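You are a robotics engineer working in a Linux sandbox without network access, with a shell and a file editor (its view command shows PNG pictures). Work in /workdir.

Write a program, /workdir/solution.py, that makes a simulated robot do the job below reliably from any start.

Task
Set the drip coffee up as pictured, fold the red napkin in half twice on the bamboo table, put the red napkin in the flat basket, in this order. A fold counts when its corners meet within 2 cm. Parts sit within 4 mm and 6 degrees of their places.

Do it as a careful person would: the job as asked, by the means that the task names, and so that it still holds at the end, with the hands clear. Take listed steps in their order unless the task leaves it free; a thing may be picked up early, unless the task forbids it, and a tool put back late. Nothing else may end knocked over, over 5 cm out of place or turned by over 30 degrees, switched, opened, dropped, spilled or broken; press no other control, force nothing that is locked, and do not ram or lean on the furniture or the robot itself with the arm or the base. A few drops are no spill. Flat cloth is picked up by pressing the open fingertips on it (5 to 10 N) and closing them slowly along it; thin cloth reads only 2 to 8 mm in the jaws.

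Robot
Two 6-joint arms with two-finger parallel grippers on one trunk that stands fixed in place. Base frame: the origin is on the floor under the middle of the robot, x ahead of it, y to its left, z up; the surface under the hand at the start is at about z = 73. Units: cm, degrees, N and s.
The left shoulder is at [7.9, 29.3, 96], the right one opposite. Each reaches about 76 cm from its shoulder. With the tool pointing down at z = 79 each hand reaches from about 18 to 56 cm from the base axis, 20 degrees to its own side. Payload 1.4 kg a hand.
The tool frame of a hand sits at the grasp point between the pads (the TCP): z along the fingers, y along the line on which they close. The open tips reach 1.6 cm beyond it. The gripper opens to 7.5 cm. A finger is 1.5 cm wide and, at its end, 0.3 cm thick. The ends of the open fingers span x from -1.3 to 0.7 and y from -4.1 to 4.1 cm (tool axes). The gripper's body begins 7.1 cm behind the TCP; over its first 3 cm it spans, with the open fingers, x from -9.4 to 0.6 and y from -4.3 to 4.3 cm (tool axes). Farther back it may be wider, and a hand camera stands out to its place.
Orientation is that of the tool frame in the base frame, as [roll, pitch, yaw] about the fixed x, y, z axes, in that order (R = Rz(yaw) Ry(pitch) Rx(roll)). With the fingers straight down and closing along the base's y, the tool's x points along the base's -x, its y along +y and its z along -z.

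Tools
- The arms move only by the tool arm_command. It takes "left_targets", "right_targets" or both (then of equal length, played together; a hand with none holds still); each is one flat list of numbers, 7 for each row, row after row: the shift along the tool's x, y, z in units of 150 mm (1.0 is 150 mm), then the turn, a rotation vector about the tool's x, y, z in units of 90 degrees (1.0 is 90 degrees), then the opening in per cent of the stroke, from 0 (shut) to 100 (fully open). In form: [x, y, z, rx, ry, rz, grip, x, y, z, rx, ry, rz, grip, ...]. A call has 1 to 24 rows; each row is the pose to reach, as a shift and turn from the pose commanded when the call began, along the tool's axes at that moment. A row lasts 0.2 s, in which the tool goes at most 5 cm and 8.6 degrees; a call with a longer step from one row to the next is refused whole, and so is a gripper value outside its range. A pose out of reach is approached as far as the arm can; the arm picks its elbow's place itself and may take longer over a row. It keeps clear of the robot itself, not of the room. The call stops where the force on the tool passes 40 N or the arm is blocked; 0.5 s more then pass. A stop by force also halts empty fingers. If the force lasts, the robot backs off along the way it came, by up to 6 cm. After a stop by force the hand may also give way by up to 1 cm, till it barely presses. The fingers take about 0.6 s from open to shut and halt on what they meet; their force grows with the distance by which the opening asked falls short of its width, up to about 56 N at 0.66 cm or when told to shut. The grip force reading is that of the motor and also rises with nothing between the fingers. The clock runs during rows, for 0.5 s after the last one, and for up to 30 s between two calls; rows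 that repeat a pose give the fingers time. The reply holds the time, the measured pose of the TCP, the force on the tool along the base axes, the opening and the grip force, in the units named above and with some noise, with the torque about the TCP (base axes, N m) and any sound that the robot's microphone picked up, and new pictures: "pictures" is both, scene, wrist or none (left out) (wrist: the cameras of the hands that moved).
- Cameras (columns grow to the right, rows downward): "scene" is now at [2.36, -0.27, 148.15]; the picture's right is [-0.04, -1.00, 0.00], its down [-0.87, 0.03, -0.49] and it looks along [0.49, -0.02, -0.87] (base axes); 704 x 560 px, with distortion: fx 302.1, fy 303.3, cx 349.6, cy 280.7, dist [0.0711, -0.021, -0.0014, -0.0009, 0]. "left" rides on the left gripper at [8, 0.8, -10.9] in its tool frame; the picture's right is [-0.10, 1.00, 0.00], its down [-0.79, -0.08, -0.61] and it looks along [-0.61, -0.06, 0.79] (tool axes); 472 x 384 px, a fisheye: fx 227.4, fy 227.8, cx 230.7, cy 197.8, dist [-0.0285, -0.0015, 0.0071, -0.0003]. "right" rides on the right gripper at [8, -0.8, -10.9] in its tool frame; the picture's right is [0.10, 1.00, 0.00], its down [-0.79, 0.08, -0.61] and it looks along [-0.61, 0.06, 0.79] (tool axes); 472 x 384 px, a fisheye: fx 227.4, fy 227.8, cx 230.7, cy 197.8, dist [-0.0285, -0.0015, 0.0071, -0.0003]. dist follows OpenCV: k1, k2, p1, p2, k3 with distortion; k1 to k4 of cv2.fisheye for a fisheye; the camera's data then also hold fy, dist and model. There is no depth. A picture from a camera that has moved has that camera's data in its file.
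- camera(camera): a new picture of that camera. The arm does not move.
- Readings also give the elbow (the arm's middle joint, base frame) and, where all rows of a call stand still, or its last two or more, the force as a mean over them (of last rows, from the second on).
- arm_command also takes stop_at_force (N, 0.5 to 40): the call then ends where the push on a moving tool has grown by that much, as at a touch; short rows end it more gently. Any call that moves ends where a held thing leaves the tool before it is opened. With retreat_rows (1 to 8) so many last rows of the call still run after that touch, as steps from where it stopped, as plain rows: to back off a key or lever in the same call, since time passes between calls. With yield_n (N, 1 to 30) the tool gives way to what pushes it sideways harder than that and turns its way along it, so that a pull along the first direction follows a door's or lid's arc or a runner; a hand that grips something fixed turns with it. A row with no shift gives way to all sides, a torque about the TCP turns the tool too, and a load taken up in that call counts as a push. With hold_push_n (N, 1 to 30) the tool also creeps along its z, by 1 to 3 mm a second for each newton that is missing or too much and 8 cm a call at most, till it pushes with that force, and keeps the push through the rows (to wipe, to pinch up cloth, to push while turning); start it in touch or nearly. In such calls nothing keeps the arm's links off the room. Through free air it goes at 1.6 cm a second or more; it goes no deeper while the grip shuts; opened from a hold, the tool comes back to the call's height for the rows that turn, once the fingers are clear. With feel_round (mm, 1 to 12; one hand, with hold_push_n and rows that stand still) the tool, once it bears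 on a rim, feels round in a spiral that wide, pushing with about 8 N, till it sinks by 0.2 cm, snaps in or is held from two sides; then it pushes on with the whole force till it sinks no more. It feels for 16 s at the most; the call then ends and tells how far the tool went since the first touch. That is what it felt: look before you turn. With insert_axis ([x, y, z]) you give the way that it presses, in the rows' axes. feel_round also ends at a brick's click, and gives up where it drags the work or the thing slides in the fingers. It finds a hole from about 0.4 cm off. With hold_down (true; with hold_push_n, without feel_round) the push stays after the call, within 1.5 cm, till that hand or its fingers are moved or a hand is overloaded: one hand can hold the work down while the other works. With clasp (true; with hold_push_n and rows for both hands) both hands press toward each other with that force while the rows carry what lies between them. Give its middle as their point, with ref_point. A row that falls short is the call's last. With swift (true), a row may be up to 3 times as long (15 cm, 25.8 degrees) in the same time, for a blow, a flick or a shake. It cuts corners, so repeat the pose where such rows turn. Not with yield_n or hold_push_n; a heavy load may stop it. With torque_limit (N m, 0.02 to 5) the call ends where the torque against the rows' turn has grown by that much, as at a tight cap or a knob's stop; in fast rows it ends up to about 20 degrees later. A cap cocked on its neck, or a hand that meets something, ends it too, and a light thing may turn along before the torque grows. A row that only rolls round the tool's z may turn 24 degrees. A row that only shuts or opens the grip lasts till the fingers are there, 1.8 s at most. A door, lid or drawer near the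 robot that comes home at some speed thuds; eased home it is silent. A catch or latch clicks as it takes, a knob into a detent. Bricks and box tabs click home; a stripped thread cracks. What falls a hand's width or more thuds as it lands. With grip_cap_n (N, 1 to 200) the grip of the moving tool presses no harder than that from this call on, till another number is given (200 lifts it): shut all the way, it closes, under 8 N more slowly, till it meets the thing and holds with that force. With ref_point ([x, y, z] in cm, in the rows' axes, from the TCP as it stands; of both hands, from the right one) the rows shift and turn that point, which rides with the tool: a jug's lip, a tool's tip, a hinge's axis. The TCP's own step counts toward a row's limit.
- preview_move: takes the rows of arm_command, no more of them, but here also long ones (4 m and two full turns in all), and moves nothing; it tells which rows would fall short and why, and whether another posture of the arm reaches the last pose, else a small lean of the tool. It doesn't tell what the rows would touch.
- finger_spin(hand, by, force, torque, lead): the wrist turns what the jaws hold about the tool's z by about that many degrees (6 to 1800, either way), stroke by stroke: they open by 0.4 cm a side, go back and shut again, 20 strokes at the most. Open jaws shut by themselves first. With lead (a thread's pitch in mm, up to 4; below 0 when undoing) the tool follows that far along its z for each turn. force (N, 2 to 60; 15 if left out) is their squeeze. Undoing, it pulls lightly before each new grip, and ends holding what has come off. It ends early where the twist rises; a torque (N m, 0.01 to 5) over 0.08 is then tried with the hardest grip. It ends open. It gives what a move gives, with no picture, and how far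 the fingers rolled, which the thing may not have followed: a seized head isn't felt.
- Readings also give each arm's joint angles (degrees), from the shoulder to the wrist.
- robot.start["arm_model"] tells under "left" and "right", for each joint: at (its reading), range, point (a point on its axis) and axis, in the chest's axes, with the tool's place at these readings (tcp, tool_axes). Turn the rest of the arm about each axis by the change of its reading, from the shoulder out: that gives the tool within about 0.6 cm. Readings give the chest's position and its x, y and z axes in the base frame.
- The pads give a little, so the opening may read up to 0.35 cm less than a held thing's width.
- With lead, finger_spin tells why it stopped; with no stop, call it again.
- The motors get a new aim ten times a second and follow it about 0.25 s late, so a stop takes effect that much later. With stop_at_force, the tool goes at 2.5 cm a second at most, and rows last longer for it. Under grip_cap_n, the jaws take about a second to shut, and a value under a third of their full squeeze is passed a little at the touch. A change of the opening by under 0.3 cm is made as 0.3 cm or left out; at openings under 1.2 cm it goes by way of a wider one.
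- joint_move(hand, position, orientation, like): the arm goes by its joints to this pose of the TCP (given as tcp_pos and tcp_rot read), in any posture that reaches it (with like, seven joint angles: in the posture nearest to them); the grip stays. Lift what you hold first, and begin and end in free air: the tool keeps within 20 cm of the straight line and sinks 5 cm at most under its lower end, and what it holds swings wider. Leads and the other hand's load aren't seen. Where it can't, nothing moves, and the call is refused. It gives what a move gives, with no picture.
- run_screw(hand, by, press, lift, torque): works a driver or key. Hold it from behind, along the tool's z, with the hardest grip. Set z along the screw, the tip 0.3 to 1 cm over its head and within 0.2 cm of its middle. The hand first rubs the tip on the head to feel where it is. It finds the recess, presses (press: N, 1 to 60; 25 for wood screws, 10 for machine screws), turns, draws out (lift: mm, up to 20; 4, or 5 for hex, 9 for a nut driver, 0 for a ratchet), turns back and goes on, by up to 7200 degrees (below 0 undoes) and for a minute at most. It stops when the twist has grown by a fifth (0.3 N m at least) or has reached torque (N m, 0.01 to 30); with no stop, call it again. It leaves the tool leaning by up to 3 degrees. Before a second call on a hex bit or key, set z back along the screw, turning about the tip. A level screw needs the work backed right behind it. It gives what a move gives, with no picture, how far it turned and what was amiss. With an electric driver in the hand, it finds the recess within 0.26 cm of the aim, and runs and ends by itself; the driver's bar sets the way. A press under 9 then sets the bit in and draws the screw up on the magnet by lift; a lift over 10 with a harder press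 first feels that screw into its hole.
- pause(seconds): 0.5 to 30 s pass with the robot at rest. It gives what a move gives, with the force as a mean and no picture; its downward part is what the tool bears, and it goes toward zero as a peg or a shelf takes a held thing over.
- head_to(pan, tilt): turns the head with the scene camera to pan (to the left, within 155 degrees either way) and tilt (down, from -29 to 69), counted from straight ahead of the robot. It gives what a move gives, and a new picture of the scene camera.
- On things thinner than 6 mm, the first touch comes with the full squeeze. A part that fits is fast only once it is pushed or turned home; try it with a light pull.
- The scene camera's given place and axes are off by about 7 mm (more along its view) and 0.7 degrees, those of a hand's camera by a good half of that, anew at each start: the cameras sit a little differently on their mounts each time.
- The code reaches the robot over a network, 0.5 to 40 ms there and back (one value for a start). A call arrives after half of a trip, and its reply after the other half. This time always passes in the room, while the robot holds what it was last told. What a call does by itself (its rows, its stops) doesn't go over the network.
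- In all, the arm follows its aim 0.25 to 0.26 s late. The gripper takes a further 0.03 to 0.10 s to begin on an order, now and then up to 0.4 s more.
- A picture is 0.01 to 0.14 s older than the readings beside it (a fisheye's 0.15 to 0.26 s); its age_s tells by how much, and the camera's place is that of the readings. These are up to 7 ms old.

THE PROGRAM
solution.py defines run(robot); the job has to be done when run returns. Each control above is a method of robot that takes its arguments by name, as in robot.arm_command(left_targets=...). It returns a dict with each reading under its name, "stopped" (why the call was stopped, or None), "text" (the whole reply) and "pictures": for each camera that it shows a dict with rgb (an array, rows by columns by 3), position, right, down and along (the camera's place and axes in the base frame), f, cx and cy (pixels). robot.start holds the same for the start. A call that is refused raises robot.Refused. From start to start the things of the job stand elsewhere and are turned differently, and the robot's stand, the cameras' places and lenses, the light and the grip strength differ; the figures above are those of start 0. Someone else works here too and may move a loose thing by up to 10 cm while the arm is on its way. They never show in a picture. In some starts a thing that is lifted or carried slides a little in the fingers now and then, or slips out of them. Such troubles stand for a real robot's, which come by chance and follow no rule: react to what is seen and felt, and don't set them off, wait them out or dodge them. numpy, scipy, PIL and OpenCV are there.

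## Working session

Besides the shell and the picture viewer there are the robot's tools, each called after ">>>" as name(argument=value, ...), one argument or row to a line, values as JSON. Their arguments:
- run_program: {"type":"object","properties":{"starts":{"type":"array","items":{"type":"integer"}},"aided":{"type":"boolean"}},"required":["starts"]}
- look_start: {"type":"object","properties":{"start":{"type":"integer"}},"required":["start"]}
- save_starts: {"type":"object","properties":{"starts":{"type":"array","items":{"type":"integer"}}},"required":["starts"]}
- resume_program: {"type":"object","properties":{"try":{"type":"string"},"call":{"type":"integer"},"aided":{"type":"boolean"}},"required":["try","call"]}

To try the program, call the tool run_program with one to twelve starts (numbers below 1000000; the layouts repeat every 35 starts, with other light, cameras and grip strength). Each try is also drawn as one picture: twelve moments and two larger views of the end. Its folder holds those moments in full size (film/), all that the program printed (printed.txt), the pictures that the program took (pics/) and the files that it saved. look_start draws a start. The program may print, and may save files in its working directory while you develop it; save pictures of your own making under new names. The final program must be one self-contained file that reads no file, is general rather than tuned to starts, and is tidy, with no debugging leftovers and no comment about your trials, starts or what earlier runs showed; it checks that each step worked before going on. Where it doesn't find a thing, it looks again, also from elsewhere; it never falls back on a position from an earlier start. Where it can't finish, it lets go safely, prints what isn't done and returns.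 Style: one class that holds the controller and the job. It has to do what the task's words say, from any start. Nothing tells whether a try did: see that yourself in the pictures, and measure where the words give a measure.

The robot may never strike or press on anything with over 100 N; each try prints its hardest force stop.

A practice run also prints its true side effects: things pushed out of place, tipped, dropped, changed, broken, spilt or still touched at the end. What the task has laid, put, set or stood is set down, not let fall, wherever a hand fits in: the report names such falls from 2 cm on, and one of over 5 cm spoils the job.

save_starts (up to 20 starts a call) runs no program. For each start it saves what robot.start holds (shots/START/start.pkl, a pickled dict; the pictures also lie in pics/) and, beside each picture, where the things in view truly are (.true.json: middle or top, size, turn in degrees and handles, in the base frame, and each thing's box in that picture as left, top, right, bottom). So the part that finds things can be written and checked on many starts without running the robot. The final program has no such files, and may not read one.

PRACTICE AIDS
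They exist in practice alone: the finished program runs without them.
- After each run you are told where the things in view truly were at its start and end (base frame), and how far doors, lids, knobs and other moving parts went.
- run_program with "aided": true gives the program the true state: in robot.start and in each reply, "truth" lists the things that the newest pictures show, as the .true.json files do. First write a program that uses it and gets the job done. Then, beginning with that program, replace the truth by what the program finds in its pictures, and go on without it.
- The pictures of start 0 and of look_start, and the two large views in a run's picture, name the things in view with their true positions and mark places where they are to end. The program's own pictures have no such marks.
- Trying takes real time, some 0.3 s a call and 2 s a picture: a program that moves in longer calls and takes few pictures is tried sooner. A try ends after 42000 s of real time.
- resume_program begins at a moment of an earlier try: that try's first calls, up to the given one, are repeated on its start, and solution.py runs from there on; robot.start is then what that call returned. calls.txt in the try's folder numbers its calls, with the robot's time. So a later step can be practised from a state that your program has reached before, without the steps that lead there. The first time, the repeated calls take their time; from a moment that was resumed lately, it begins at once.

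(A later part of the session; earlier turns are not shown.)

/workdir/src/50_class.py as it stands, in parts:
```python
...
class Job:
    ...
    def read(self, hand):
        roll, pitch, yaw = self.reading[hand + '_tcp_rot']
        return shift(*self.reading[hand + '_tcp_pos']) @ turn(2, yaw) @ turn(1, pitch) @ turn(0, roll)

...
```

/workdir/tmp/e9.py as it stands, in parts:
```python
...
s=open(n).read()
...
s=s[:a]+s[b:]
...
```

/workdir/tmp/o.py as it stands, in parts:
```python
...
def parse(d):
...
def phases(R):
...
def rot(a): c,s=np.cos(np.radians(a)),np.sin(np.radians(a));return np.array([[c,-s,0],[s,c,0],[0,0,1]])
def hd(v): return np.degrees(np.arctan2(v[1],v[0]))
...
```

```bash
cd /workdir/tmp; ls -la ../runs/04[1-4]*/log.pkl | awk '{print $9}' | tr '\n' ' '; echo; python3 - <<'E'
from o import *
for d in sorted(glob.glob('/workdir/runs/04[12]_*')):
    R=parse(d);rows=[];last=None
    for k,e in enumerate(R):
        if 'square' in e['where'] and last is None: last=k
    if last is None: continue
    end=max(k for k,e in enumerate(R) if 'square' in e['where'])
    print(d[-12:])
    for e in [R[last]]+[e for e in R[last:end+1] if e['where'].endswith('rise') or e['where'].endswith('open_toward')][:3]+R[end+1:end+2]:
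        C=e['C'];print('    %-40s'%e['where'][-40:],(C-C[3])[:3].ravel(),'MAX %.1f xy %.1f'%(norm(C[:,None]-C,axis=2).max(),norm(C[:,None,:2]-C[:,:2],axis=2).max()))
E
grep -n "def square_up" -A28 src_v16/70_napkin.py | cut -c1-190
```

```text
../runs/041_start811/log.pkl ../runs/041_start814/log.pkl ../runs/043_start875/log.pkl ../runs/043_start878/log.pkl ../runs/043_start879/log.pkl ../runs/043_start885/log.pkl ../runs/043_start888/log.pkl ../runs/043_start889/log.pkl ../runs/043_start890/log.pkl ../runs/043_start893/log.pkl ../runs/043_start894/log.pkl ../runs/043_start897/log.pkl ../runs/043_start900/log.pkl ../runs/043_start903/log.pkl ../runs/044_start910/log.pkl ../runs/044_start911/log.pkl ../runs/044_start912/log.pkl ../runs/044_start915/log.pkl ../runs/044_start916/log.pkl ../runs/044_start917/log.pkl ../runs/044_start919/log.pkl ../runs/044_start922/log.pkl ../runs/044_start926/log.pkl ../runs/044_start927/log.pkl ../runs/044_start931/log.pkl ../runs/044_start933/log.pkl 
042_start840
    square_up>take_corners>pinch>travel      [ 0.4  0.1  0.   0.1 -0.6  0.2 -1.5 -0.5  0.3] MAX 2.0 xy 2.0
    square_up>take_corners>pinch>rise        [-0.7  0.8  2.4 -1.  -0.2  1.7 -1.   0.2  1.8] MAX 2.6 xy 1.1
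    square_up>open_toward                    [ 0.6 -1.1  3.  -0.6 -1.5  2.9 -0.7 -1.   2.2] MAX 3.3 xy 1.6
    square_up>rise                           [ 0.5 -1.   3.  -0.4 -1.3  2.8 -0.7 -0.9  2.1] MAX 3.2 xy 1.4
    survey                                   [ 1.4 -1.8  1.1 -1.5 -0.5  0.2 -2.4 -0.2 -0.1] MAX 4.3 xy 4.1
042_start843
    square_up>take_corners>pinch>travel      [-1.1  1.1  0.  -0.9  0.3  0.2 -2.3  0.4  0.3] MAX 2.4 xy 2.3
    square_up>take_corners>pinch>rise        [ 0.1  0.   0.5 -0.5 -1.2  1.1 -0.3 -0.7  0.6] MAX 1.7 xy 1.3
    square_up>open_toward                    [ 1.4  0.   1.1  0.3 -0.5  1.9 -0.2  0.2  1.3] MAX 2.0 xy 1.6
    square_up>rise                           [ 1.4  0.   1.1  0.3 -0.5  1.9 -0.2  0.2  1.3] MAX 2.0 xy 1.6
    survey                                   [ 1.   1.   0.   1.   0.2  0.4 -0.2  0.6  0.3] MAX 1.4 xy 1.4
042_start846
    square_up>take_corners>pinch>travel      [ 0.1 -1.2  0.  -2.1  0.9  0.  -1.9  1.   1.3] MAX 3.2 xy 3.0
    square_up>take_corners>pinch>rise        [ 0.  -0.1  0.9 -0.5 -0.5  0.1 -0.2 -0.2  2. ] MAX 2.0 xy 0.7
    square_up>open_toward                    [-0.8  0.9  0.8 -1.6  0.7  0.2 -0.9  0.4  1.1] MAX 1.8 xy 1.7
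    square_up>rise                           [-0.8  0.9  0.8 -1.6  0.7  0.2 -0.9  0.4  1.1] MAX 1.8 xy 1.7
    survey                                   [-0.9  1.1  0.3 -2.3  1.7  0.  -1.7  1.6  0. ] MAX 2.9 xy 2.9
042_start849
    square_up>take_corners>pinch>travel      [-1.2  0.3  0.1  0.5 -1.3  0.4 -1.7  0.   1.2] MAX 2.7 xy 2.6
    square_up>take_corners>pinch>rise        [0.1 1.  1.  0.1 0.4 1.8 0.1 1.2 1.8] MAX 2.2 xy 1.2
    square_up>open_toward                    [ 0.3  2.1  1.4  0.5  1.6  2.5 -0.3  2.6  2. ] MAX 3.3 xy 2.6
    square_up>rise                           [ 0.3  2.   1.4  0.7  1.5  2.4 -0.2  2.5  1.9] MAX 3.1 xy 2.5
    survey                                   [ 0.5  1.7  0.1  0.3  1.7  0.4 -1.2  2.9  0.4] MAX 3.2 xy 3.1
042_start852
    square_up>take_corners>pinch>travel      [ 0.5 -0.1  0.  -1.7 -2.8  0.5  0.3 -2.9  0.4] MAX 3.5 xy 3.5
    square_up>take_corners>pinch>rise        [-0.2  0.5  1.6 -1.9 -2.3  2.5 -1.4 -1.8  4.3] MAX 4.9 xy 3.3
    square_up>open_toward                    [ 0.3 -0.2  1.7 -2.  -2.8  2.1 -0.7 -2.1  3.2] MAX 4.0 xy 3.5
    square_up>rise                           [ 0.3 -0.2  1.7 -2.  -2.8  2.1 -0.7 -2.1  3.2] MAX 4.0 xy 3.5
    survey                                   [ 0.1  0.3  0.5 -2.5 -2.4  0.6 -0.9 -2.2  0.3] MAX 3.7 xy 3.7
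042_start853
    square_up>take_corners>pinch>travel      [ 0.3  0.3  0.   0.2 -0.5  0.2 -0.3 -0.3  0.3] MAX 0.9 xy 0.8
    square_up>take_corners>pinch>rise        [-0.1  0.7  1.7 -0.6  0.1  1.7 -0.6  0.4  2.6] MAX 2.7 xy 0.8
    square_up>open_toward                    [-0.6  0.6  2.9 -1.6  0.   3.  -1.4  0.1  3.3] MAX 3.6 xy 1.6
    square_up>rise                           [-0.1  0.3  2.5 -1.6  0.1  2.5 -1.3  0.2  2.9] MAX 3.2 xy 1.6
    survey                                   [-0.8  0.7  0.5 -2.4  0.1  0.3 -2.7  0.3  0.3] MAX 2.7 xy 2.7
042_start854
    square_up>take_corners>pinch>travel      [-0.5  0.3  0.  -1.   0.1  0.3 -2.7  0.3  0.4] MAX 2.7 xy 2.7
    square_up>take_corners>pinch>rise        [ 0.  -0.4  0.   0.  -0.5  1.2 -0.1 -0.4  1. ] MAX 1.3 xy 0.5
    square_up>open_toward                    [-0.1  0.   0.   0.1 -0.3  1.5 -1.3  0.6  1.8] MAX 2.3 xy 1.7
    square_up>rise                           [-0.1  0.   0.   0.1 -0.3  1.5 -1.3  0.6  1.8] MAX 2.3 xy 1.7
    survey                                   [-0.7  0.8  0.2 -1.2  0.5  0.3 -3.   1.2  0.6] MAX 3.3 xy 3.2
042_start858
    square_up>take_corners>pinch>travel      [  0.2   0.2   0.   -1.1  -0.2   1.1  -9.8 -12.7   1.6] MAX 16.4 xy 16.3
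    square_up>take_corners>pinch>rise        [  0.    0.8   1.6  -0.9  -0.3   2.8  -9.  -11.2   1.3] MAX 15.0 xy 15.0
    square_up>open_toward                    [ -0.1   0.7   1.3  -1.3  -0.2   3.3 -11.1 -10.8   1.6] MAX 15.9 xy 15.9
    square_up>rise                           [ -0.1   0.8   1.3  -1.    0.3   2.3 -11.  -10.8   1.6] MAX 15.9 xy 15.9
    survey                                   [ -0.2   0.7   0.3  -1.2   0.4   1.3 -11.3 -10.8   1.4] MAX 16.0 xy 16.0
042_start861
    square_up>take_corners>pinch>travel      [ 0.1 -0.2  0.  -1.   0.8  0.2 -0.5 -0.3  0.3] MAX 1.5 xy 1.5
    square_up>take_corners>pinch>rise        [-1.   0.4  0.2 -0.5  1.5  1.7 -0.7  0.8  3.1] MAX 3.3 xy 1.6
    square_up>open_toward                    [-1.3  0.3  0.3 -0.9  1.1  0.6 -1.6  0.8  2.7] MAX 3.2 xy 1.8
    square_up>rise                           [-1.3  0.3  0.3 -0.9  1.1  0.6 -1.6  0.8  2.7] MAX 3.2 xy 1.8
    survey                                   [-0.7  1.3  0.  -2.   2.6  0.  -2.   1.9  0.4] MAX 3.3 xy 3.3
042_start864
    square_up>take_corners>pinch>travel      [ 0.1  0.1  0.  -1.1 -1.1  0.5 -1.2 -1.5  0.5] MAX 2.1 xy 2.1
    square_up>take_corners>pinch>rise        [-0.3  0.   0.  -0.6 -0.5  1.3 -0.8 -0.8  2.6] MAX 2.8 xy 1.1
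    square_up>open_toward                    [ 0.2 -0.3  0.2 -1.2 -0.6  1.2 -1.1 -0.8  1.5] MAX 2.0 xy 1.4
    square_up>rise                           [ 0.3 -0.3  0.2 -1.3 -0.5  1.2 -1.1 -0.8  1.5] MAX 2.0 xy 1.6
    survey                                   [ 0.2  0.2  0.6 -1.7 -0.1  0.5 -1.8 -0.2  0.7] MAX 2.0 xy 2.0
042_start869
    square_up>take_corners>pinch>travel      [ 0.8  0.5  0.   2.6  0.1  0.9  2.  -1.4  1.3] MAX 2.8 xy 2.6
    square_up>take_corners>pinch>rise        [-0.1  0.9  0.   0.1  2.   0.9 -0.5  0.   3.2] MAX 3.3 xy 2.1
    square_up>open_toward                    [ 0.6  1.2  0.7 -0.2  2.1  1.2 -0.4  0.5  4.2] MAX 4.2 xy 2.1
    square_up>rise                           [ 0.6  1.3  0.7 -0.2  2.1  1.1 -0.1  0.5  4. ] MAX 4.0 xy 2.1
    survey                                   [ 0.6  2.8  0.1 -0.8  3.6  0.   0.4  2.6  0.8] MAX 3.7 xy 3.7
042_start874
    square_up>take_corners>pinch>travel      [ 0.9  0.2  0.   0.9  0.3  0.1  1.9 -1.2  0.5] MAX 2.3 xy 2.2
    square_up>take_corners>pinch>rise        [0.7 0.9 1.8 0.7 0.7 2.7 0.2 0.1 3.3] MAX 3.3 xy 1.1
    square_up>open_toward                    [ 0.3  1.   1.8 -0.1  1.7  1.8 -0.3  1.   3.2] MAX 3.4 xy 1.7
    square_up>rise                           [ 0.4  1.   1.7  0.   1.7  1.8 -0.3  1.1  2.9] MAX 3.1 xy 1.7
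    survey                                   [1.  0.3 0.  0.7 1.1 0.2 0.3 0.6 0.7] MAX 1.3 xy 1.3
308:    def square_up(self):
309-        """Gathers the four corners between the fingers, which centres them on each other, and lays them down again."""
310-        start = self.take_corners('left')
311-        self.lead(trail('left', start, 1.5, V['high3']), trail('left', start, V['fore3'], V['low3']), level=['left'], speed=1.5, look=True)
312-        self.open_toward({'left': np.zeros(3)}, V['open3'])
313-        if V['pat']:
314-            self.rise(['left'], 6)
315-            self.touch(trail('left', start, V['fore3'], 0), np.zeros(3))
316-        self.retire(['left'], 7)
317-
318-    def fold(self):
319-        """Folds the napkin until its outline is that of four layers."""
320-        for _ in range(3):
321-            length, width = self.find_napkin()
322-            if max(length, width) < 21:
323-                return self.square_up()
324-            if length < 26 or 21 < width < 26:
325-                break
326-            (self.first_fold if width > 21 else self.second_fold)()
327-        raise RuntimeError('the napkin does not lie fit for folding')
328-
329-    def retire(self, hands, height, leaving=None):
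330-        """Takes hands up off the cloth, and then those that are leaving toward their own sides."""
331-        self.rise(hands, height)
332-        aims = {}
333-        for hand in hands if leaving is None else leaving:
334-            spot, yaw = carry(self.tool(hand), TIPS), heading(-self.tool(hand)[:2, 0])
335-            aims[hand] = np.array([0.55 * spot[0] + 16, spot[1] - V['aside'] * SIDE[hand], TABLE + 17]), 0.6 * yaw
336-        if aims:
```

```bash
cd /workdir; awk '/second_fold/{f=1} f' runs/052_start1218/out.txt | grep -v "obs[0-9]* [lr] \|press>press\|travel" | cut -c1-175 | sed -n '1,125p'
```

```text
    NAP 122 l [63.7 25.7  0.5] [34.1 22.3  0.2] [32.8 22.1  0.1] [62.5 27.5  0.1] 0.54
    hem l 5 from [34.2 21.4] by [0.03 0.72 0.  ]
    NAP 123 l [63.7 25.7  0.5] [34.1 22.3  0.2] [32.8 22.1  0.1] [62.5 27.5  0.1] 0.54
#168 t426 w1674 second_fold>take_open_corner>pinch l 7 [35.3  22.04 79.44] lag [ 0.09 -0.03  0.11] F [0.6, -0.5, 0.2] gap 4.89 0.1 
    hem l 2.5 from [34.23 22.12] by [ 0.02 -0.07  0.  ]
    NAP 124 l [63.7 25.7  0.5] [34.1 22.3  0.2] [32.8 22.1  0.1] [62.5 27.5  0.1] 0.54
#169 t428 w1680 second_fold>take_open_corner>pinch l 6 [35.43 21.59 76.48] lag [0.11 0.01 0.15] F [0.1, 0.4, 0.5] gap 4.89 0.1 
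    hem l 1.5 from [34.25 22.06] by [ 0.02 -0.05  0.  ]
@ pressed l obs 124 miss [0 0] z 73.04 roll -0.5 [0. 8. 0.]
    NAP 125 l [63.1 26.2  0.3] [36.2 22.4  1.5] [36.4 21.3  1.3] [61.9 27.7  0.1] 0.51
#172 t437 w1731 second_fold>take_open_corner>pinch l 16 [37.59 21.89 74.64] lag [0. 0. 0.] F [-2.2, 0.5, 10.1] gap 0.18 31.6 
    NAP 126 l [63.1 26.2  0.3] [35.7 22.6  3.2] [36.  21.5  2.9] [61.9 27.7  0.1] 0.51
#173 t439 w1749 second_fold>take_open_corner>pinch>rise l 7 [37.11 22.13 76.25] lag [-0.42  0.18 -1.3 ] F [-0.5, -0.6, -0.5] gap 0.18 31.1 
    NAP 127 l [63.1 26.2  0.3] [33.9 22.7  0.9] [33.9 21.9  1.4] [61.9 27.7  0.1] 0.53
#175 t441 w1767 second_fold>take_open_corner>open_toward l 5 [36.29 22.06 76.1 ] lag [-0.01  0.02 -0.15] F [1.0, -0.2, -0.4] gap 2.99 0.1 
    NAP 128 l [63.1 26.2  0.3] [33.9 22.7  0.9] [33.9 21.9  1.4] [61.9 27.7  0.1] 0.53
#176 t443 w1774 second_fold>take_open_corner>rise l 8 [35.98 22.18 81.92] lag [-0.17  0.1  -0.16] F [-0.8, 0.0, 0.4] gap 2.99 0.1 
    NAP 129 l [63.1 26.2  0.3] [33.9 22.7  0.9] [33.9 21.9  1.4] [61.9 27.7  0.1] 0.53
    hem l 4 from [34.27 22.01] by [0.74 0.32 0.  ]
    NAP 130 l [63.1 26.2  0.3] [33.9 22.7  0.9] [33.9 21.9  1.4] [61.9 27.7  0.1] 0.53
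    hem l 2.0 from [35.02 22.33] by [-0.06 -0.03  0.  ]
#179 t449 w1788 second_fold>take_open_corner>flatten>smooth>touch l 4 [41.33 22.2  80.73] lag [-0.2   0.    0.15] F [-1.2, 0.9, -0.1] gap 1.51 0.0 
    NAP 131 l [63.1 26.2  0.3] [33.9 22.7  0.9] [33.9 21.9  1.4] [61.9 27.7  0.1] 0.53
#180 t450 w1792 second_fold>take_open_corner>flatten>smooth>touch l 6 [41.71 22.03 77.05] lag [0.06 0.03 0.23] F [0.3, 0.4, 0.6] gap 1.22 0.1 
#181 t451 w1794 econd_fold>take_open_corner>flatten>smooth>touch>align>nudge l 1 [41.65 22.03 76.87] lag [0.14 0.06 0.29] F [-0.1, 0.4, 1.1] gap 1.22 0.1 
    NAP 132 l [63.1 26.2  0.3] [33.9 22.7  0.9] [33.9 21.9  1.4] [61.9 27.7  0.1] 0.53
#182 t454 w1807 second_fold>take_open_corner>flatten>smooth>touch l 10 [41.38 21.92 74.79] lag [0. 0. 0.] F [-0.6, 1.5, 4.5] gap 1.2 0.0 
    NAP 133 l [62.6 26.6  0.2] [32.9 22.6  0.6] [32.3 21.7  0.8] [61.5 27.8  0.1] 0.54
#183 t458 w1845 second_fold>take_open_corner>flatten>smooth l 17 [39.6  21.32 74.85] lag [0. 0. 0.] F [2.3, 0.6, 7.8] gap 7.31 0.0 
    NAP 134 l [61.5 26.9  0.2] [31.9 22.3  0.4] [31.3 21.7  0.8] [60.4 28.1  0.1] 0.54
#184 t460 w1857 second_fold>take_open_corner>flatten>rise l 9 [37.75 21.45 80.08] lag [-1.78  0.04 -1.53] F [-0.7, -0.1, 0.0] gap 7.33 0.1 
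    NAP 135 l [61.5 26.9  0.2] [31.9 22.3  0.4] [31.3 21.7  0.8] [60.4 28.1  0.1] 0.54
    hem l 5 from [34.96 22.3 ] by [-2.38 -0.24  0.  ]
    NAP 136 l [61.5 26.9  0.2] [31.9 22.3  0.4] [31.3 21.7  0.8] [60.4 28.1  0.1] 0.54
#188 t466 w1873 second_fold>take_open_corner>pinch l 7 [33.62 22.11 79.48] lag [0.02 0.05 0.14] F [-0.1, -0.2, 0.6] gap 4.91 0.1 
    hem l 2.5 from [32.58 22.06] by [-0.02 -0.13  0.  ]
    NAP 137 l [61.5 26.9  0.2] [31.9 22.3  0.4] [31.3 21.7  0.8] [60.4 28.1  0.1] 0.54
#189 t468 w1880 second_fold>take_open_corner>pinch l 6 [33.66 21.37 76.36] lag [ 0.04 -0.08  0.04] F [0.5, 0.6, -0.3] gap 4.91 0.2 
    hem l 1.5 from [32.56 21.93] by [-0.02 -0.05  0.  ]
@ pressed l obs 137 miss [0 0] z 73.00 roll 0.3 [0. 8. 0.]
    NAP 138 l [60.9 27.2  0.1] [34.4 22.7  2.7] [34.7 21.9  1.5] [59.9 28.3  0.1] 0.5
#192 t476 w1948 second_fold>take_open_corner>pinch l 17 [36.05 21.62 74.66] lag [0. 0. 0.] F [-2.2, -0.7, 9.9] gap 0.21 31.6 
    NAP 139 l [60.9 27.4  0.1] [33.9 23.2  4.6] [34.1 22.4  3.4] [60.  28.2  0.1] 0.5
#193 t478 w1967 second_fold>take_open_corner>pinch>rise l 7 [35.45 22.19 76.54] lag [-0.55  0.53 -1.01] F [-1.5, 0.7, -0.2] gap 0.21 31.2 
#195 t482 w1999 second_fold l 10 [35.61 23.13 75.7 ] lag [ 0.02 -0.02  0.08] F [-0.1, -0.2, 0.0] gap 0.21 31.6 
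    NAP 140 r [60.8 27.4  0.1] [33.9 24.4  3. ] [34.1 23.   2.5] [60.  28.2  0.1] 0.49
    hem r 5 from [36.8  7.6] by None
    NAP 141 r [60.8 27.4  0.1] [33.9 24.4  3. ] [34.1 23.   2.5] [60.  28.2  0.1] 0.49
#198 t491 w2085 second_fold>pinch r 7 [38.04  6.63 79.5 ] lag [ 0.06 -0.02  0.23] F [-0.6, -0.7, 0.3] gap 4.99 0.0 
    hem r 6 from [36.8  7.6] by [5.29 3.96 0.  ]
    NAP 142 r [60.8 27.4  0.1] [34.  24.4  3. ] [34.2 23.   2.5] [60.  28.2  0.1] 0.49
#199 t493 w2110 second_fold>pinch r 8 [42.67 11.39 76.49] lag [-0.14  0.13  0.27] F [-0.6, -1.1, -0.1] gap 4.99 0.1 
    hem r 3.0 from [42.09 11.56] by None
#200 t494 w2118 second_fold>pinch>nudge r 1 [42.92 11.34 75.91] lag [-0.11  0.16  0.29] F [-2.7, -2.4, 0.6] gap 4.99 0.1 
@ pressed r obs 142 miss [0 0] z 73.17 roll 0.2 [-6.04 27.62  0.  ]
    NAP 143 r [60.5 28.4  0.1] [34.  24.4  3. ] [34.2 23.   2.5] [59.8 28.3  0.1] 0.39
#206 t507 w2274 second_fold>pinch r 17 [45.44 15.89 74.56] lag [0. 0. 0.] F [-2.3, -1.6, 8.4] gap 0.26 31.1 
    NAP 144 r [60.5 28.4  0.1] [34.  24.4  3. ] [34.2 23.   2.5] [59.8 28.3  0.1] 0.4
#207 t508 w2298 second_fold>pinch>rise r 6 [45.21 15.11 74.79] lag [-0.22 -0.78 -2.78] F [-0.7, -0.5, 2.7] gap 0.26 31.2 
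    NAP 145 l [41.1 16.7  0.1] [22.3 19.5  7.8] [22.  18.3  7.1] [40.2 16.7  0.1] 0.33
    NAP 146 r [41.1 16.7  0.1] [22.3 19.5  7.8] [22.  18.3  7.1] [40.2 16.7  0.1] 0.33
#209 t514 w2369 second_fold>lead l 20 [23.52 18.35 80.19] lag [ 0.2   0.11 -0.1 ] F [-0.6, -0.2, 0.2] gap 0.21 31.8 
#209 t514 w2369 second_fold>lead r 20 [25.28  5.73 80.08] lag [ 0.2  -0.12 -0.29] F [-0.1, 0.7, -0.2] gap 0.26 31.5 
@ strain 0.00 obs 146 
    NAP 147 l [41.2 16.6  0.1] [31.3 20.3 13.9] [31.4 19.5 12.7] [40.1 16.6  0.1] 0.19
    NAP 148 r [41.2 16.6  0.1] [31.3 20.3 13.9] [31.4 19.5 12.7] [40.1 16.6  0.1] 0.19
#210 t520 w2435 second_fold>lead l 21 [32.84 19.57 85.73] lag [-0.09  0.01  0.09] F [-1.0, 0.3, -0.3] gap 0.21 31.3 
#210 t520 w2435 second_fold>lead r 21 [34.85  7.47 85.13] lag [-0.06 -0.08 -0.08] F [0.5, -0.2, -0.5] gap 0.26 31.4 
    hem l 7 from [46.59 23.68] by [-4.75 -6.65  0.  ]
@ strain 0.00 obs 148 
    NAP 149 l [41.  16.4  0.1] [30.3 14.6  9.8] [30.4 13.7  8.6] [39.9 16.4  0.1] 0.19
    NAP 150 r [41.  16.4  0.1] [30.3 14.6  9.8] [30.4 13.7  8.6] [39.9 16.4  0.1] 0.19
#211 t522 w2468 second_fold>lead l 9 [31.68 13.78 81.67] lag [-0.09  0.06  0.09] F [-0.9, 0.9, 0.1] gap 0.21 30.9 
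#211 t522 w2468 second_fold>lead r 9 [33.83  1.51 80.88] lag [-0.18  0.01 -0.31] F [0.6, 0.8, -0.2] gap 0.26 31.2 
    hem l 3.5 from [41.84 17.03] by [-0.11 -0.36  0.  ]
@ strain 0.00 obs 150 
    NAP 151 l [41.  16.4  0.1] [34.2 14.6  8.8] [34.4 13.7  7.6] [39.9 16.4  0.1] 0.15
    NAP 152 r [41.  16.4  0.1] [34.2 14.6  8.8] [34.4 13.7  7.6] [39.9 16.4  0.1] 0.15
#212 t525 w2499 second_fold>lead l 7 [35.71 13.72 80.64] lag [-0.12 -0.13  0.08] F [-0.7, 1.4, -0.7] gap 0.21 31.2 
#212 t525 w2499 second_fold>lead r 7 [37.94  1.82 80.25] lag [-0.1  -0.09  0.03] F [-0.7, -0.4, -0.5] gap 0.26 31.0 
    hem l 2.5 from [41.73 16.67] by [-0.08 -0.06  0.  ]
@ strain 0.00 obs 152 
    NAP 153 l [41.  16.4  0.1] [35.6 15.   6.2] [35.7 14.2  5. ] [39.9 16.4  0.1] 0.15
    NAP 154 r [41.  16.4  0.1] [35.6 15.   6.2] [35.7 14.2  5. ] [39.9 16.4  0.1] 0.15
#213 t527 w2528 second_fold>lead l 6 [37.07 14.1  78.12] lag [-0.2  -0.08  0.1 ] F [-0.5, 0.6, 0.6] gap 0.21 30.7 
#213 t527 w2528 second_fold>lead r 6 [39.39  2.13 77.77] lag [-0.07 -0.02  0.16] F [-0.2, 0.6, -0.7] gap 0.26 31.1 
    hem l 2.5 from [41.65 16.62] by [0.1  0.02 0.  ]
@ shortfall 6.01 obs 154 
@ strain 0.00 obs 154 
    NAP 155 l [41.  16.5  0.1] [37.  15.3  4.4] [37.1 14.5  3.2] [39.9 16.4  0.1] 0.15
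    NAP 156 r [41.  16.5  0.1] [37.  15.3  4.4] [37.1 14.5  3.2] [39.9 16.4  0.1] 0.15
#214 t529 w2567 second_fold>lead l 6 [38.49 14.4  76.34] lag [-0.15 -0.05  0.13] F [-0.6, 0.4, 0.6] gap 0.21 31.0 
#214 t529 w2567 second_fold>lead r 6 [40.66  2.34 75.92] lag [-0.17 -0.05  0.11] F [-0.5, -0.1, 0.5] gap 0.26 31.8 
    hem l 2.5 from [41.76 16.64] by [0.05 0.16 0.  ]
@ shortfall 6.73 obs 156 
@ strain 0.00 obs 156 
    NAP 157 l [41.  16.5  0.1] [32.7 14.7  8.7] [32.8 13.8  7.5] [39.9 16.3  0.1] 0.17
    NAP 158 r [41.  16.5  0.1] [32.7 14.7  8.7] [32.8 13.8  7.5] [39.9 16.3  0.1] 0.17
#215 t532 w2612 second_fold>lead l 9 [34.15 13.87 80.53] lag [-0.08 -0.04 -0.04] F [0.6, -0.7, 0.1] gap 0.21 31.5 
#215 t532 w2612 second_fold>lead r 9 [36.47  1.53 79.89] lag [ 0.05 -0.1  -0.3 ] F [0.0, -0.2, -0.3] gap 0.26 30.9 
    hem l 2.5 from [41.8  16.79] by [-0.15  0.02  0.  ]
@ strain 0.00 obs 158 
    NAP 159 l [41.  16.5  0.1] [33.6 14.8  6.2] [33.8 14.   5. ] [39.9 16.4  0.1] 0.16
    NAP 160 r [41.  16.5  0.1] [33.6 14.8  6.2] [33.8 14.   5. ] [39.9 16.4  0.1] 0.16
#216 t534 w2644 second_fold>lead l 6 [35.16 13.97 78.06] lag [-0.25  0.02  0.05] F [-0.6, -0.2, 0.3] gap 0.21 31.5 
#216 t534 w2644 second_fold>lead r 6 [37.49  2.08 77.64] lag [-0.13 -0.01  0.02] F [-0.9, -0.3, 0.1] gap 0.26 31.4 
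    hem l 2.5 from [41.65 16.81] by [0.1  0.02 0.  ]
@ shortfall 4.83 obs 160 
@ strain 0.00 obs 160 
    NAP 161 l [41.  16.6  0.1] [35.3 15.2  4.5] [35.4 14.3  3.3] [39.9 16.3  0.1] 0.15
    NAP 162 r [41.  16.6  0.1] [35.3 15.2  4.5] [35.4 14.3  3.3] [39.9 16.3  0.1] 0.15
#217 t536 w2675 second_fold>lead l 6 [36.81 14.26 76.35] lag [-0.05 -0.06  0.14] F [-0.6, 0.6, -0.1] gap 0.21 31.1 
#217 t536 w2675 second_fold>lead r 6 [39.03  2.28 75.89] lag [-0.02  0.    0.09] F [-1.7, 0.2, -0.4] gap 0.26 31.4 
    hem l 2.5 from [41.76 16.84] by [-0.03 -0.01  0.  ]
@ shortfall 5.91 obs 162 
@ strain 0.00 obs 162 
    NAP 163 l [41.  16.5  0.1] [32.4 14.7  8.5] [32.5 13.9  7.3] [39.9 16.2  0.1] 0.18
    NAP 164 r [41.  16.5  0.1] [32.4 14.7  8.5] [32.5 13.9  7.3] [39.9 16.2  0.1] 0.18
#218 t539 w2710 second_fold>lead l 8 [33.92 13.89 80.38] lag [ 0.04  0.03 -0.21] F [1.1, 0.4, -0.2] gap 0.21 31.1 
#218 t539 w2710 second_fold>lead r 8 [36.09  1.52 80.07] lag [ 0.05 -0.07 -0.12] F [0.6, 0.7, 0.1] gap 0.26 31.6 
    hem l 2.5 from [41.73 16.83] by [-0.05 -0.17  0.  ]
@ strain 0.00 obs 164 
    NAP 165 l [41.  16.5  0.1] [33.5 14.7  6.3] [33.6 13.9  5.1] [39.9 16.2  0.1] 0.16
    NAP 166 r [41.  16.5  0.1] [33.5 14.7  6.3] [33.6 13.9  5.1] [39.9 16.2  0.1] 0.16
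#219 t541 w2739 second_fold>lead l 6 [35.   13.85 78.12] lag [-0.13  0.09  0.1 ] F [-0.2, 0.0, 0.9] gap 0.21 30.8 
```

```bash
cd /workdir/tmp; cat > o2.py <<'E'
from o import *
rows=[]
for run in sys.argv[1:]:
  for d in sorted(glob.glob('/workdir/runs/'+run+'_*')):
    R=parse(d);L=open(d+'/out.txt').read().split('\n')
    G={}
    for l in L:
        if l[:1]=='#' and 'pinch>rise l' in l and 'second_fold' in l: G[l.split()[1]]=[float(x) for x in l.split('gap')[1].split()[:2]]
    P=phases(R);F=[e for t,e in P if t=='F2' and norm(e['C'][0]-e['C'][1])<20];n=0
    idx=[k for k,e in enumerate(R) if e['cam']=='l' and 'second_fold' in e['where'] and e['where'].endswith('pinch>rise')]
    for k in idx:
        e=R[k];b=R[k-2];C=b['C'];Rm=rot(hd(C[3]-C[2]));s=(C[1]-C[2])@Rm;g=G.get(e['t'],[0,0]);h=(e['C'][1]-e['C'][2])@Rm
        out=''
        if k==idx[-1] and F:
            D=(F[0]['C']-F[0]['C'][3])@Rm;Q=F[0]['C'];out='-> c0 %s c1 %s c2 %s MAX %.1f'%(D[0,:2],D[1],D[2],norm(Q[:,None]-Q,axis=2).max())
        print(d[-13:-10],d[-4:],n,'s %4.1f v %4.1f z %.1f %.1f | gap %.2f %2.0f %.3f | z %.1f %.1f du %4.1f'%(s[0],s[1],C[1,2],C[2,2],*g,g[0]+.002*g[1],e['C'][1,2],e['C'][2,2],h[0]),out);n+=1
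E
python3 o2.py 046 047 048 049 051 052
```

```text
046 1001 0 s  1.0 v  0.1 z 0.3 0.1 | gap 0.22 24 0.268 | z 3.0 2.9 du -0.0 -> c0 [0.5 0.2] c1 [0.1 0.5 0.1] c2 [-0.9 -0.2  0.3] MAX 1.6
046 1003 0 s  1.2 v  0.4 z 0.5 0.1 | gap 0.18 47 0.274 | z 3.5 1.5 du -0.3 -> c0 [0.3 1.3] c1 [-0.1  1.5  0.3] c2 [-0.5  0.4  0.4] MAX 1.6
046 1004 0 s  1.3 v  1.1 z 0.6 0.1 | gap 0.18 37 0.254 | z 3.4 1.0 du  0.8 -> c0 [0.5 1.3] c1 [1.  1.2 0.5] c2 [-10.4  -8.8   0.7] MAX 15.2
/04 t981 0 s  0.9 v  0.3 z 0.3 0.5 | gap 0.20 57 0.315 | z 2.7 2.6 du -0.0 -> c0 [0.2 1.4] c1 [3.7 0.9 0.2] c2 [3.6 0.2 0.2] MAX 3.8
/04 t982 0 s  0.3 v  1.7 z 0.1 0.1 | gap 0.23 57 0.344 | z 2.5 0.2 du  2.3 -> c0 [-1.1 -1.4] c1 [ 1.8 -2.3  1.9] c2 [ 0.7 -4.7  1.7] MAX 5.0
/04 t985 0 s -0.3 v  0.2 z 1.7 0.4 | gap 0.84 50 0.939 | z 3.3 2.4 du -0.7 -> c0 [-0.   1.5] c1 [1.2 0.9 1.4] c2 [-1.6 -0.2  0.7] MAX 3.1
/04 t986 0 s  1.3 v  0.7 z 0.1 0.1 | gap 0.21 53 0.316 | z 3.3 3.0 du -0.0 -> c0 [0.4 0.8] c1 [0.1 0.8 0.3] c2 [-0.9  0.5  0.5] MAX 1.4
/04 t987 0 s  0.8 v -0.2 z 0.2 0.1 | gap 0.24 26 0.293 | z 3.5 2.9 du -0.1 -> c0 [0.4 0.4] c1 [1.9 0.3 0.3] c2 [1.4 1.  0.2] MAX 1.9
/04 t989 0 s  0.4 v -0.2 z 0.3 0.1 | gap 0.22 58 0.337 | z 3.9 3.0 du  0.0 -> c0 [0.1 0.5] c1 [0.2 1.1 0.6] c2 [-1.1  1.4  0.7] MAX 1.9
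/04 t992 0 s  1.5 v  0.6 z 0.1 0.1 | gap 0.22 19 0.259 | z 4.3 3.5 du -0.2 -> c0 [-0.8  3.3] c1 [-1.5  2.9  0.4] c2 [-3.2  2.   0.6] MAX 3.8
/04 t996 0 s  1.5 v  0.5 z 0.1 0.1 | gap 0.18 48 0.276 | z 1.2 1.2 du -0.0 -> c0 [-0.   1.1] c1 [0.2 1.1 1.2] c2 [-9.1 -4.7  0.7] MAX 11.0
/04 t997 0 s  0.4 v -0.5 z 0.4 0.1 | gap 0.22 60 0.340 | z 3.3 1.1 du -0.3 -> c0 [0.  0.5] c1 [ 2.9 -0.7  0.5] c2 [ 2.5 -0.9  1.4] MAX 3.2
047 1016 0 s -0.1 v -0.9 z 0.3 0.1 | gap 0.76 46 0.853 | z 2.1 0.9 du  1.2 
047 1016 1 s -0.2 v -0.5 z 1.0 0.3 | gap 0.23 57 0.345 | z 3.1 2.7 du -0.0 -> c0 [-0.5  1.4] c1 [-0.1 -1.1  0.1] c2 [-0.2  0.4  0.7] MAX 2.5
047 1020 0 s  0.8 v -0.3 z 0.2 0.1 | gap 0.15 54 0.258 | z 2.4 2.4 du -0.0 -> c0 [ 0.4 -0.2] c1 [ 0.  -0.7  0.4] c2 [-1.1 -0.8  0.7] MAX 1.7
047 1021 0 s  0.2 v -0.3 z 0.5 0.1 | gap 0.24 38 0.315 | z 4.5 2.7 du -0.1 -> c0 [-0.   1.1] c1 [ 0.3 -0.5  0.5] c2 [-2.4  0.4  0.5] MAX 2.8
047 1022 0 s -0.1 v -0.5 z 0.3 0.1 | gap 0.25 39 0.329 | z 4.4 1.8 du -0.3 
047 1024 0 s -0.4 v -0.7 z 0.3 0.1 | gap 0.80 41 0.881 | z 2.2 2.3 du -0.6 
047 1024 1 s -0.2 v -0.5 z 1.1 0.3 | gap 0.23 37 0.304 | z 2.4 2.0 du -0.0 -> c0 [-0.6  1.5] c1 [0.5 0.5 0. ] c2 [-0.8  1.   0.7] MAX 1.6
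047 1031 0 s  0.2 v  0.1 z 0.6 0.1 | gap 0.28 23 0.326 | z 1.2 1.3 du -0.1 -> c0 [-0.3  1.2] c1 [ 1.2 -0.7  1.4] c2 [ 0.4 -0.4  0.9] MAX 2.8
047 1032 0 s -0.1 v -0.8 z 0.3 0.1 | gap 0.24 23 0.286 | z 2.2 2.0 du  0.1 -> c0 [-0.8  1. ] c1 [ 0.7 -1.3  0.9] c2 [-0.5 -0.4  0.8] MAX 2.9
047 1038 0 s -0.4 v -0.5 z 0.3 0.1 | gap 0.70 40 0.780 | z 2.2 2.3 du -0.5 
047 1038 1 s -0.5 v -0.6 z 1.1 0.3 | gap 0.29 18 0.325 | z 1.9 2.6 du -0.1 -> c0 [-1.6  2.9] c1 [-1.2  2.3  0.9] c2 [-3.4  1.8  0.4] MAX 3.8
047 1039 0 s  0.7 v -0.2 z 0.3 0.1 | gap 0.80 34 0.867 | z 2.9 1.9 du -0.2 
047 1039 1 s  0.3 v -0.2 z 0.6 0.6 | gap 0.73 24 0.777 | z 2.1 1.1 du -0.5 
047 1039 2 s  0.0 v  0.0 z 0.9 0.8 | gap 0.28 51 0.382 | z 2.2 0.8 du -0.1 
047 1040 0 s  0.7 v -0.6 z 0.3 0.1 | gap 0.21 52 0.313 | z 2.6 1.3 du -0.1 -> c0 [ 0.5 -0.3] c1 [ 0.2 -0.5  0.1] c2 [-1.2  0.4  1.1] MAX 2.1
047 1042 0 s  0.1 v -0.2 z 0.4 0.1 | gap 0.21 50 0.311 | z 2.0 1.3 du -0.1 
048 1051 0 s  1.2 v -0.8 z 0.2 0.1 | gap 0.18 40 0.259 | z 2.9 2.1 du -0.0 -> c0 [ 0.7 -1.2] c1 [ 0.7 -1.   0.1] c2 [0.6 0.3 0. ] MAX 1.5
048 1053 0 s  0.7 v -1.1 z 0.2 0.1 | gap 0.22 58 0.336 | z 1.9 2.0 du  0.0 -> c0 [ 0.3 -0.2] c1 [-1.1  0.3  1.3] c2 [-1.5  1.3  0.6] MAX 2.3
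048 1058 0 s  0.8 v -0.5 z 0.2 0.1 | gap 0.23 45 0.321 | z 2.4 2.4 du -0.0 
048 1060 0 s  0.4 v -0.6 z 0.3 0.1 | gap 0.25 33 0.316 | z 1.9 1.9 du -0.1 -> c0 [0.2 0.3] c1 [0.2 0.2 0.8] c2 [0.2 0.4 0.8] MAX 0.9
048 1061 0 s  2.8 v  0.6 z 0.2 0.1 | gap 0.18 42 0.263 | z 2.9 2.0 du -0.1 -> c0 [ 2.1 -3.3] c1 [-0.2  1.2  0. ] c2 [-2.1  1.3  0.2] MAX 6.3
048 1063 0 s  0.9 v -0.2 z 0.3 0.4 | gap 0.21 33 0.277 | z 4.2 4.3 du  0.1 -> c0 [ 0.6 -0.1] c1 [0.3 0.  0.1] c2 [-0.7  1.1  0.1] MAX 1.8
048 1070 0 s -0.9 v -3.1 z 0.3 0.3 | gap 0.20 39 0.277 | z 3.0 3.0 du -2.9 -> c0 [-0.5 -0.7] c1 [ 2.4 -1.5  0.7] c2 [0.  1.2 0.1] MAX 3.7
048 1076 0 s  1.4 v -0.5 z 0.2 0.1 | gap 0.26 20 0.300 | z 2.9 1.6 du -0.0 
048 1076 1 s  0.7 v  0.0 z 1.4 0.1 | gap 0.24 25 0.290 | z 4.4 1.8 du -0.2 -> c0 [ 0.8 -0.6] c1 [ 2.2 -1.2  0.1] c2 [ 1.5 -0.6  1.2] MAX 2.5
048 1078 0 s  0.7 v -0.7 z 0.3 0.1 | gap 1.05 28 1.106 | z 2.9 1.3 du  1.4 
048 1078 1 s  0.1 v -0.3 z 0.9 0.9 | gap 0.28 32 0.344 | z 2.5 2.7 du -0.1 -> c0 [0.2 0.1] c1 [-0.1  0.4  1.5] c2 [-0.7  1.1  0.6] MAX 1.6
048 1083 0 s  0.8 v -0.6 z 0.3 0.1 | gap 0.84 44 0.927 | z 1.8 2.2 du -0.6 
048 1083 1 s  0.3 v -0.2 z 0.9 0.8 | gap 0.85 54 0.958 | z 2.7 2.4 du -0.3 
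048 1083 2 s  0.1 v -0.2 z 0.8 0.8 | gap 0.34 21 0.382 | z 1.9 2.2 du  0.0 -> c0 [ 0.3 -0.3] c1 [-0.4  0.4  1.2] c2 [-0.8  0.9  0.7] MAX 1.7
/04 t846 0 s  1.3 v  0.4 z 0.2 0.1 | gap 0.22 27 0.275 | z 3.1 2.9 du  0.1 -> c0 [ 1.1 -0.3] c1 [-1.1  0.5  0.3] c2 [-2.   0.2  0.4] MAX 3.1
/04 t864 0 s -0.3 v -1.1 z 0.3 0.1 | gap 0.19 51 0.292 | z 2.4 2.4 du -0.0 -> c0 [-0.5  1.4] c1 [ 1.2 -0.7  0.1] c2 [-0.   0.4  0.8] MAX 2.7
049 1085 0 s  1.0 v -0.1 z 0.2 0.1 | gap 0.17 34 0.238 | z 2.3 1.9 du -0.2 -> c0 [0.2 0.5] c1 [-2.  -0.4  0.9] c2 [-11.1 -10.4   1.5] MAX 15.7
049 1087 0 s  0.6 v  0.4 z 0.2 0.1 | gap 0.84 35 0.910 | z 5.7 4.5 du -0.9 
049 1087 1 s  0.7 v  0.4 z 0.1 0.1 | gap 0.84 30 0.901 | z 5.8 4.9 du -0.4 
049 1087 2 s  0.6 v  0.5 z 0.3 0.1 | gap 0.23 35 0.300 | z 5.8 5.4 du -0.0 -> c0 [0.1 1.1] c1 [0.8 1.8 0.4] c2 [0.9 0.7 0.3] MAX 2.0
049 1090 0 s  0.2 v -1.3 z 0.3 0.1 | gap 0.29  9 0.308 | z 1.2 1.4 du -0.0 -> c0 [-0.1  0.2] c1 [ 0.4 -0.2  1.2] c2 [-0.2  0.9  0.6] MAX 1.3
049 1092 0 s  0.8 v -0.2 z 0.2 0.1 | gap 0.17 61 0.291 | z 3.0 2.9 du  0.0 -> c0 [ 0.8 -0.3] c1 [ 2.4 -1.7  0. ] c2 [ 2.2 -1.4  0.2] MAX 3.0
049 1094 0 s -0.4 v -1.0 z 0.3 0.1 | gap 0.20 58 0.316 | z 2.4 1.3 du -0.1 -> c0 [-1.   1.3] c1 [ 0.6 -0.   0.8] c2 [-1.3  2.   0.4] MAX 2.8
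049 1097 0 s  0.9 v -0.4 z 0.2 0.1 | gap 0.22 58 0.336 | z 1.6 1.6 du -0.0 -> c0 [ 1.  -0.2] c1 [ 1.5 -0.4  1. ] c2 [1.1 0.7 0.8] MAX 1.8
049 1101 0 s  1.2 v  0.6 z 0.2 0.1 | gap 0.19 51 0.292 | z 2.4 2.2 du -0.0 -> c0 [0.5 0.6] c1 [ 0.8 -0.   0.6] c2 [-0.1 -0.7  0.6] MAX 1.6
049 1105 0 s  1.6 v -0.2 z 0.2 0.1 | gap 0.21 60 0.329 | z 3.0 2.9 du -0.0 -> c0 [ 0.7 -0.5] c1 [0.3 0.5 0.5] c2 [0.7 0.1 0.4] MAX 1.2
049 1108 0 s  1.6 v  0.7 z 0.1 0.1 | gap 0.15 57 0.263 | z 2.6 2.3 du  0.1 
049 1113 0 s  2.0 v  0.2 z 0.2 0.1 | gap 0.16 31 0.222 | z 2.7 1.3 du  1.1 -> c0 [ 1.2 -0.9] c1 [-0.5 -0.1  0.6] c2 [-9.7 -9.8  1.5] MAX 14.2
049 1116 0 s  1.0 v  1.1 z 0.1 0.1 | gap 0.21 18 0.245 | z 3.2 1.2 du -0.2 -> c0 [-0.   2.2] c1 [2.2 1.2 0. ] c2 [-0.7  2.2  0.5] MAX 3.2
049 1118 0 s  0.8 v  0.2 z 0.1 0.1 | gap 0.19 54 0.298 | z 2.6 2.9 du  0.1 -> c0 [0.5 0.1] c1 [ 2.6 -0.6  0. ] c2 [ 2.2 -1.2  0.1] MAX 2.7
051 1156 0 s  1.3 v -0.4 z 0.2 0.1 | gap 0.15 58 0.266 | z 2.6 2.4 du  0.1 -> c0 [ 1.1 -1. ] c1 [ 2.5 -0.3  0. ] c2 [ 1.8 -0.4  0.3] MAX 2.5
051 1157 0 s  1.1 v -1.0 z 0.2 0.1 | gap 0.18 57 0.294 | z 1.7 2.0 du -0.7 -> c0 [0.6 0.6] c1 [-0.6  2.7  0. ] c2 [-1.1  1.5  0.4] MAX 2.8
051 1158 0 s  1.2 v  0.4 z 0.3 0.1 | gap 0.16 58 0.275 | z 1.5 1.6 du -0.0 -> c0 [-0.1  1.4] c1 [1.3 0.7 1. ] c2 [-1.1  2.4  0.3] MAX 3.0
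051 1159 0 s  0.5 v -0.3 z 0.4 0.1 | gap 0.22 60 0.339 | z 4.2 2.6 du -0.1 -> c0 [0.9 0.4] c1 [1.7 0.5 0.3] c2 [0.5 0.2 0.7] MAX 1.8
051 1160 0 s  1.0 v -0.9 z 0.2 0.1 | gap 0.22 54 0.328 | z 1.9 2.2 du  0.1 -> c0 [ 0.9 -1.2] c1 [0.9 0.1 0.7] c2 [0.3 1.7 0. ] MAX 2.9
051 1162 0 s  0.5 v -0.1 z 0.6 0.1 | gap 0.24 60 0.360 | z 4.1 1.5 du -0.3 -> c0 [0.6 0.2] c1 [2.1 1.2 0.4] c2 [0.9 1.2 1.3] MAX 2.4
051 1164 0 s  1.5 v  0.5 z 1.0 0.1 | gap 0.22 40 0.299 | z 3.0 1.1 du -0.1 -> c0 [ 0.7 -0.5] c1 [4.1 1.8 0.1] c2 [1.3 1.  1.2] MAX 4.5
051 1166 0 s  1.7 v  0.5 z 0.5 0.1 | gap 0.19 55 0.300 | z 3.4 2.9 du  0.0 -> c0 [ 1.3 -0.3] c1 [1.8 1.1 0.3] c2 [ 2.3 -0.5  1. ] MAX 2.5
051 1168 0 s  1.5 v  0.3 z 0.1 0.1 | gap 0.17 55 0.279 | z 3.1 2.1 du -0.0 -> c0 [ 0.4 -0.3] c1 [1.  1.4 0. ] c2 [-0.2  2.3  0.1] MAX 2.6
051 1172 0 s  1.2 v  0.3 z 0.1 0.1 | gap 0.20 60 0.320 | z 2.6 2.0 du -0.0 -> c0 [0.2 1. ] c1 [1.1 1.9 0. ] c2 [0.1 1.2 0.4] MAX 2.2
051 1181 0 s  2.0 v  0.0 z 0.2 0.1 | gap 0.22 50 0.321 | z 3.1 2.6 du  0.0 -> c0 [ 0.9 -1.1] c1 [0.1 0.4 0.3] c2 [0.4 0.2 0.3] MAX 1.8
051 1185 0 s  1.0 v -0.1 z 0.2 0.1 | gap 0.20 52 0.303 | z 2.2 2.2 du  0.1 -> c0 [ 0.8 -0.7] c1 [1.3 0.1 0. ] c2 [ 1.8 -1.   0. ] MAX 2.1
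052 1190 0 s  1.4 v  0.4 z 0.2 0.1 | gap 0.25  6 0.262 | z 3.4 2.9 du  0.0 -> c0 [1.  0.2] c1 [ 0.9 -0.6  0.6] c2 [ 0.7 -1.6  1.3] MAX 2.2
052 1192 0 s  2.1 v  0.6 z 0.2 0.1 | gap 0.23 35 0.300 | z 3.2 2.5 du -0.1 -> c0 [ 1.5 -0.5] c1 [1.4 0.2 0.5] c2 [ 2.3 -1.4  0.2] MAX 2.7
052 1196 0 s  0.7 v -0.7 z 0.2 0.1 | gap 0.33 10 0.349 | z 2.1 2.5 du  0.1 -> c0 [ 0.3 -0.1] c1 [-0.  -1.   1.3] c2 [-0.6 -0.3  0.7] MAX 1.7
052 1198 0 s  0.2 v -0.4 z 0.2 0.1 | gap 0.26 44 0.348 | z 2.2 2.6 du -0.0 -> c0 [0.1 0.6] c1 [ 0.6 -0.8  1.1] c2 [-0.5 -0.5  1.1] MAX 1.8
052 1200 0 s  0.6 v -0.1 z 0.3 0.1 | gap 0.84 33 0.905 | z 3.7 2.3 du -0.5 
052 1200 1 s  0.3 v  0.5 z 0.5 0.6 | gap 0.80 31 0.862 | z 4.1 2.6 du -0.6 
052 1200 2 s  0.1 v  0.5 z 0.7 0.7 | gap 0.99 32 1.053 | z 3.0 2.7 du -0.7 
052 1200 3 s  0.1 v  0.5 z 0.8 0.8 | gap 0.27 33 0.336 | z 6.2 4.3 du -0.6 
052 1200 4 s  0.4 v  1.0 z 1.5 1.0 | gap 1.06 30 1.121 | z 4.1 2.6 du -0.1 
052 1200 5 s -0.1 v  0.8 z 0.9 0.8 | gap 0.99 32 1.054 | z 3.2 2.2 du -0.3 
052 1200 6 s -0.2 v  0.6 z 0.6 0.4 | gap 0.95 32 1.015 | z 2.9 2.3 du -0.0 
052 1200 7 s -0.0 v  0.3 z -0.4 -0.3 | gap 0.27 34 0.339 | z 3.3 2.1 du -0.2 
052 1202 0 s  0.5 v -0.5 z 0.3 0.1 | gap 0.65 46 0.741 | z 1.8 2.4 du -0.3 
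052 1202 1 s -0.0 v -0.1 z 0.7 0.7 | gap 0.27 12 0.294 | z 2.6 2.3 du -0.1 -> c0 [-0.   0.7] c1 [-0.3 -0.7  1.3] c2 [-0.7 -0.2  0.8] MAX 1.9
052 1204 0 s  0.8 v -0.6 z 0.3 0.1 | gap 0.24 38 0.316 | z 3.7 1.4 du -0.3 -> c0 [ 0.8 -0.7] c1 [ 1.6 -2.5  0.9] c2 [ 0.7 -0.6  0.9] MAX 3.1
052 1206 0 s  2.2 v  0.7 z 0.2 0.1 | gap 0.21 51 0.312 | z 2.1 2.2 du -0.0 -> c0 [ 1.  -0.8] c1 [-0.5  0.6  0.6] c2 [-0.3 -0.1  0.7] MAX 2.1
052 1209 0 s  1.0 v -0.4 z 0.2 0.2 | gap 0.20 53 0.306 | z 2.1 1.8 du  0.1 
052 1209 1 s -0.9 v -0.5 z 1.8 1.6 | gap 0.20 53 0.305 | z 4.5 4.0 du -0.1 -> c0 [ 0.7 -0.1] c1 [ 0.9 -0.1  0.8] c2 [0.2 0.2 0.3] MAX 1.2
052 1212 0 s  1.0 v  0.3 z 0.1 0.1 | gap 0.20 24 0.248 | z 3.5 1.6 du -0.2 
052 1212 1 s  0.0 v  0.2 z 1.3 0.7 | gap 0.22 58 0.337 | z 3.9 3.3 du  0.0 -> c0 [0.5 0.7] c1 [1.6 0.3 0.1] c2 [0.9 0.2 0.2] MAX 1.6
052 1215 0 s  0.8 v  0.5 z 0.1 0.1 | gap 0.24 57 0.354 | z 1.0 1.2 du  0.1 -> c0 [0.3 0.6] c1 [-1.  -0.   1.9] c2 [-1.4 -0.8  1.1] MAX 2.5
052 1218 0 s  1.3 v -0.0 z 0.2 0.1 | gap 0.18 31 0.242 | z 3.2 2.9 du -0.1 
052 1218 1 s  0.7 v  0.5 z 0.4 0.8 | gap 0.21 31 0.272 | z 4.6 3.4 du -0.0 -> c0 [1.1 0.3] c1 [-0.3 -1.7  2.8] c2 [-3.7  1.1  2. ] MAX 5.3
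```

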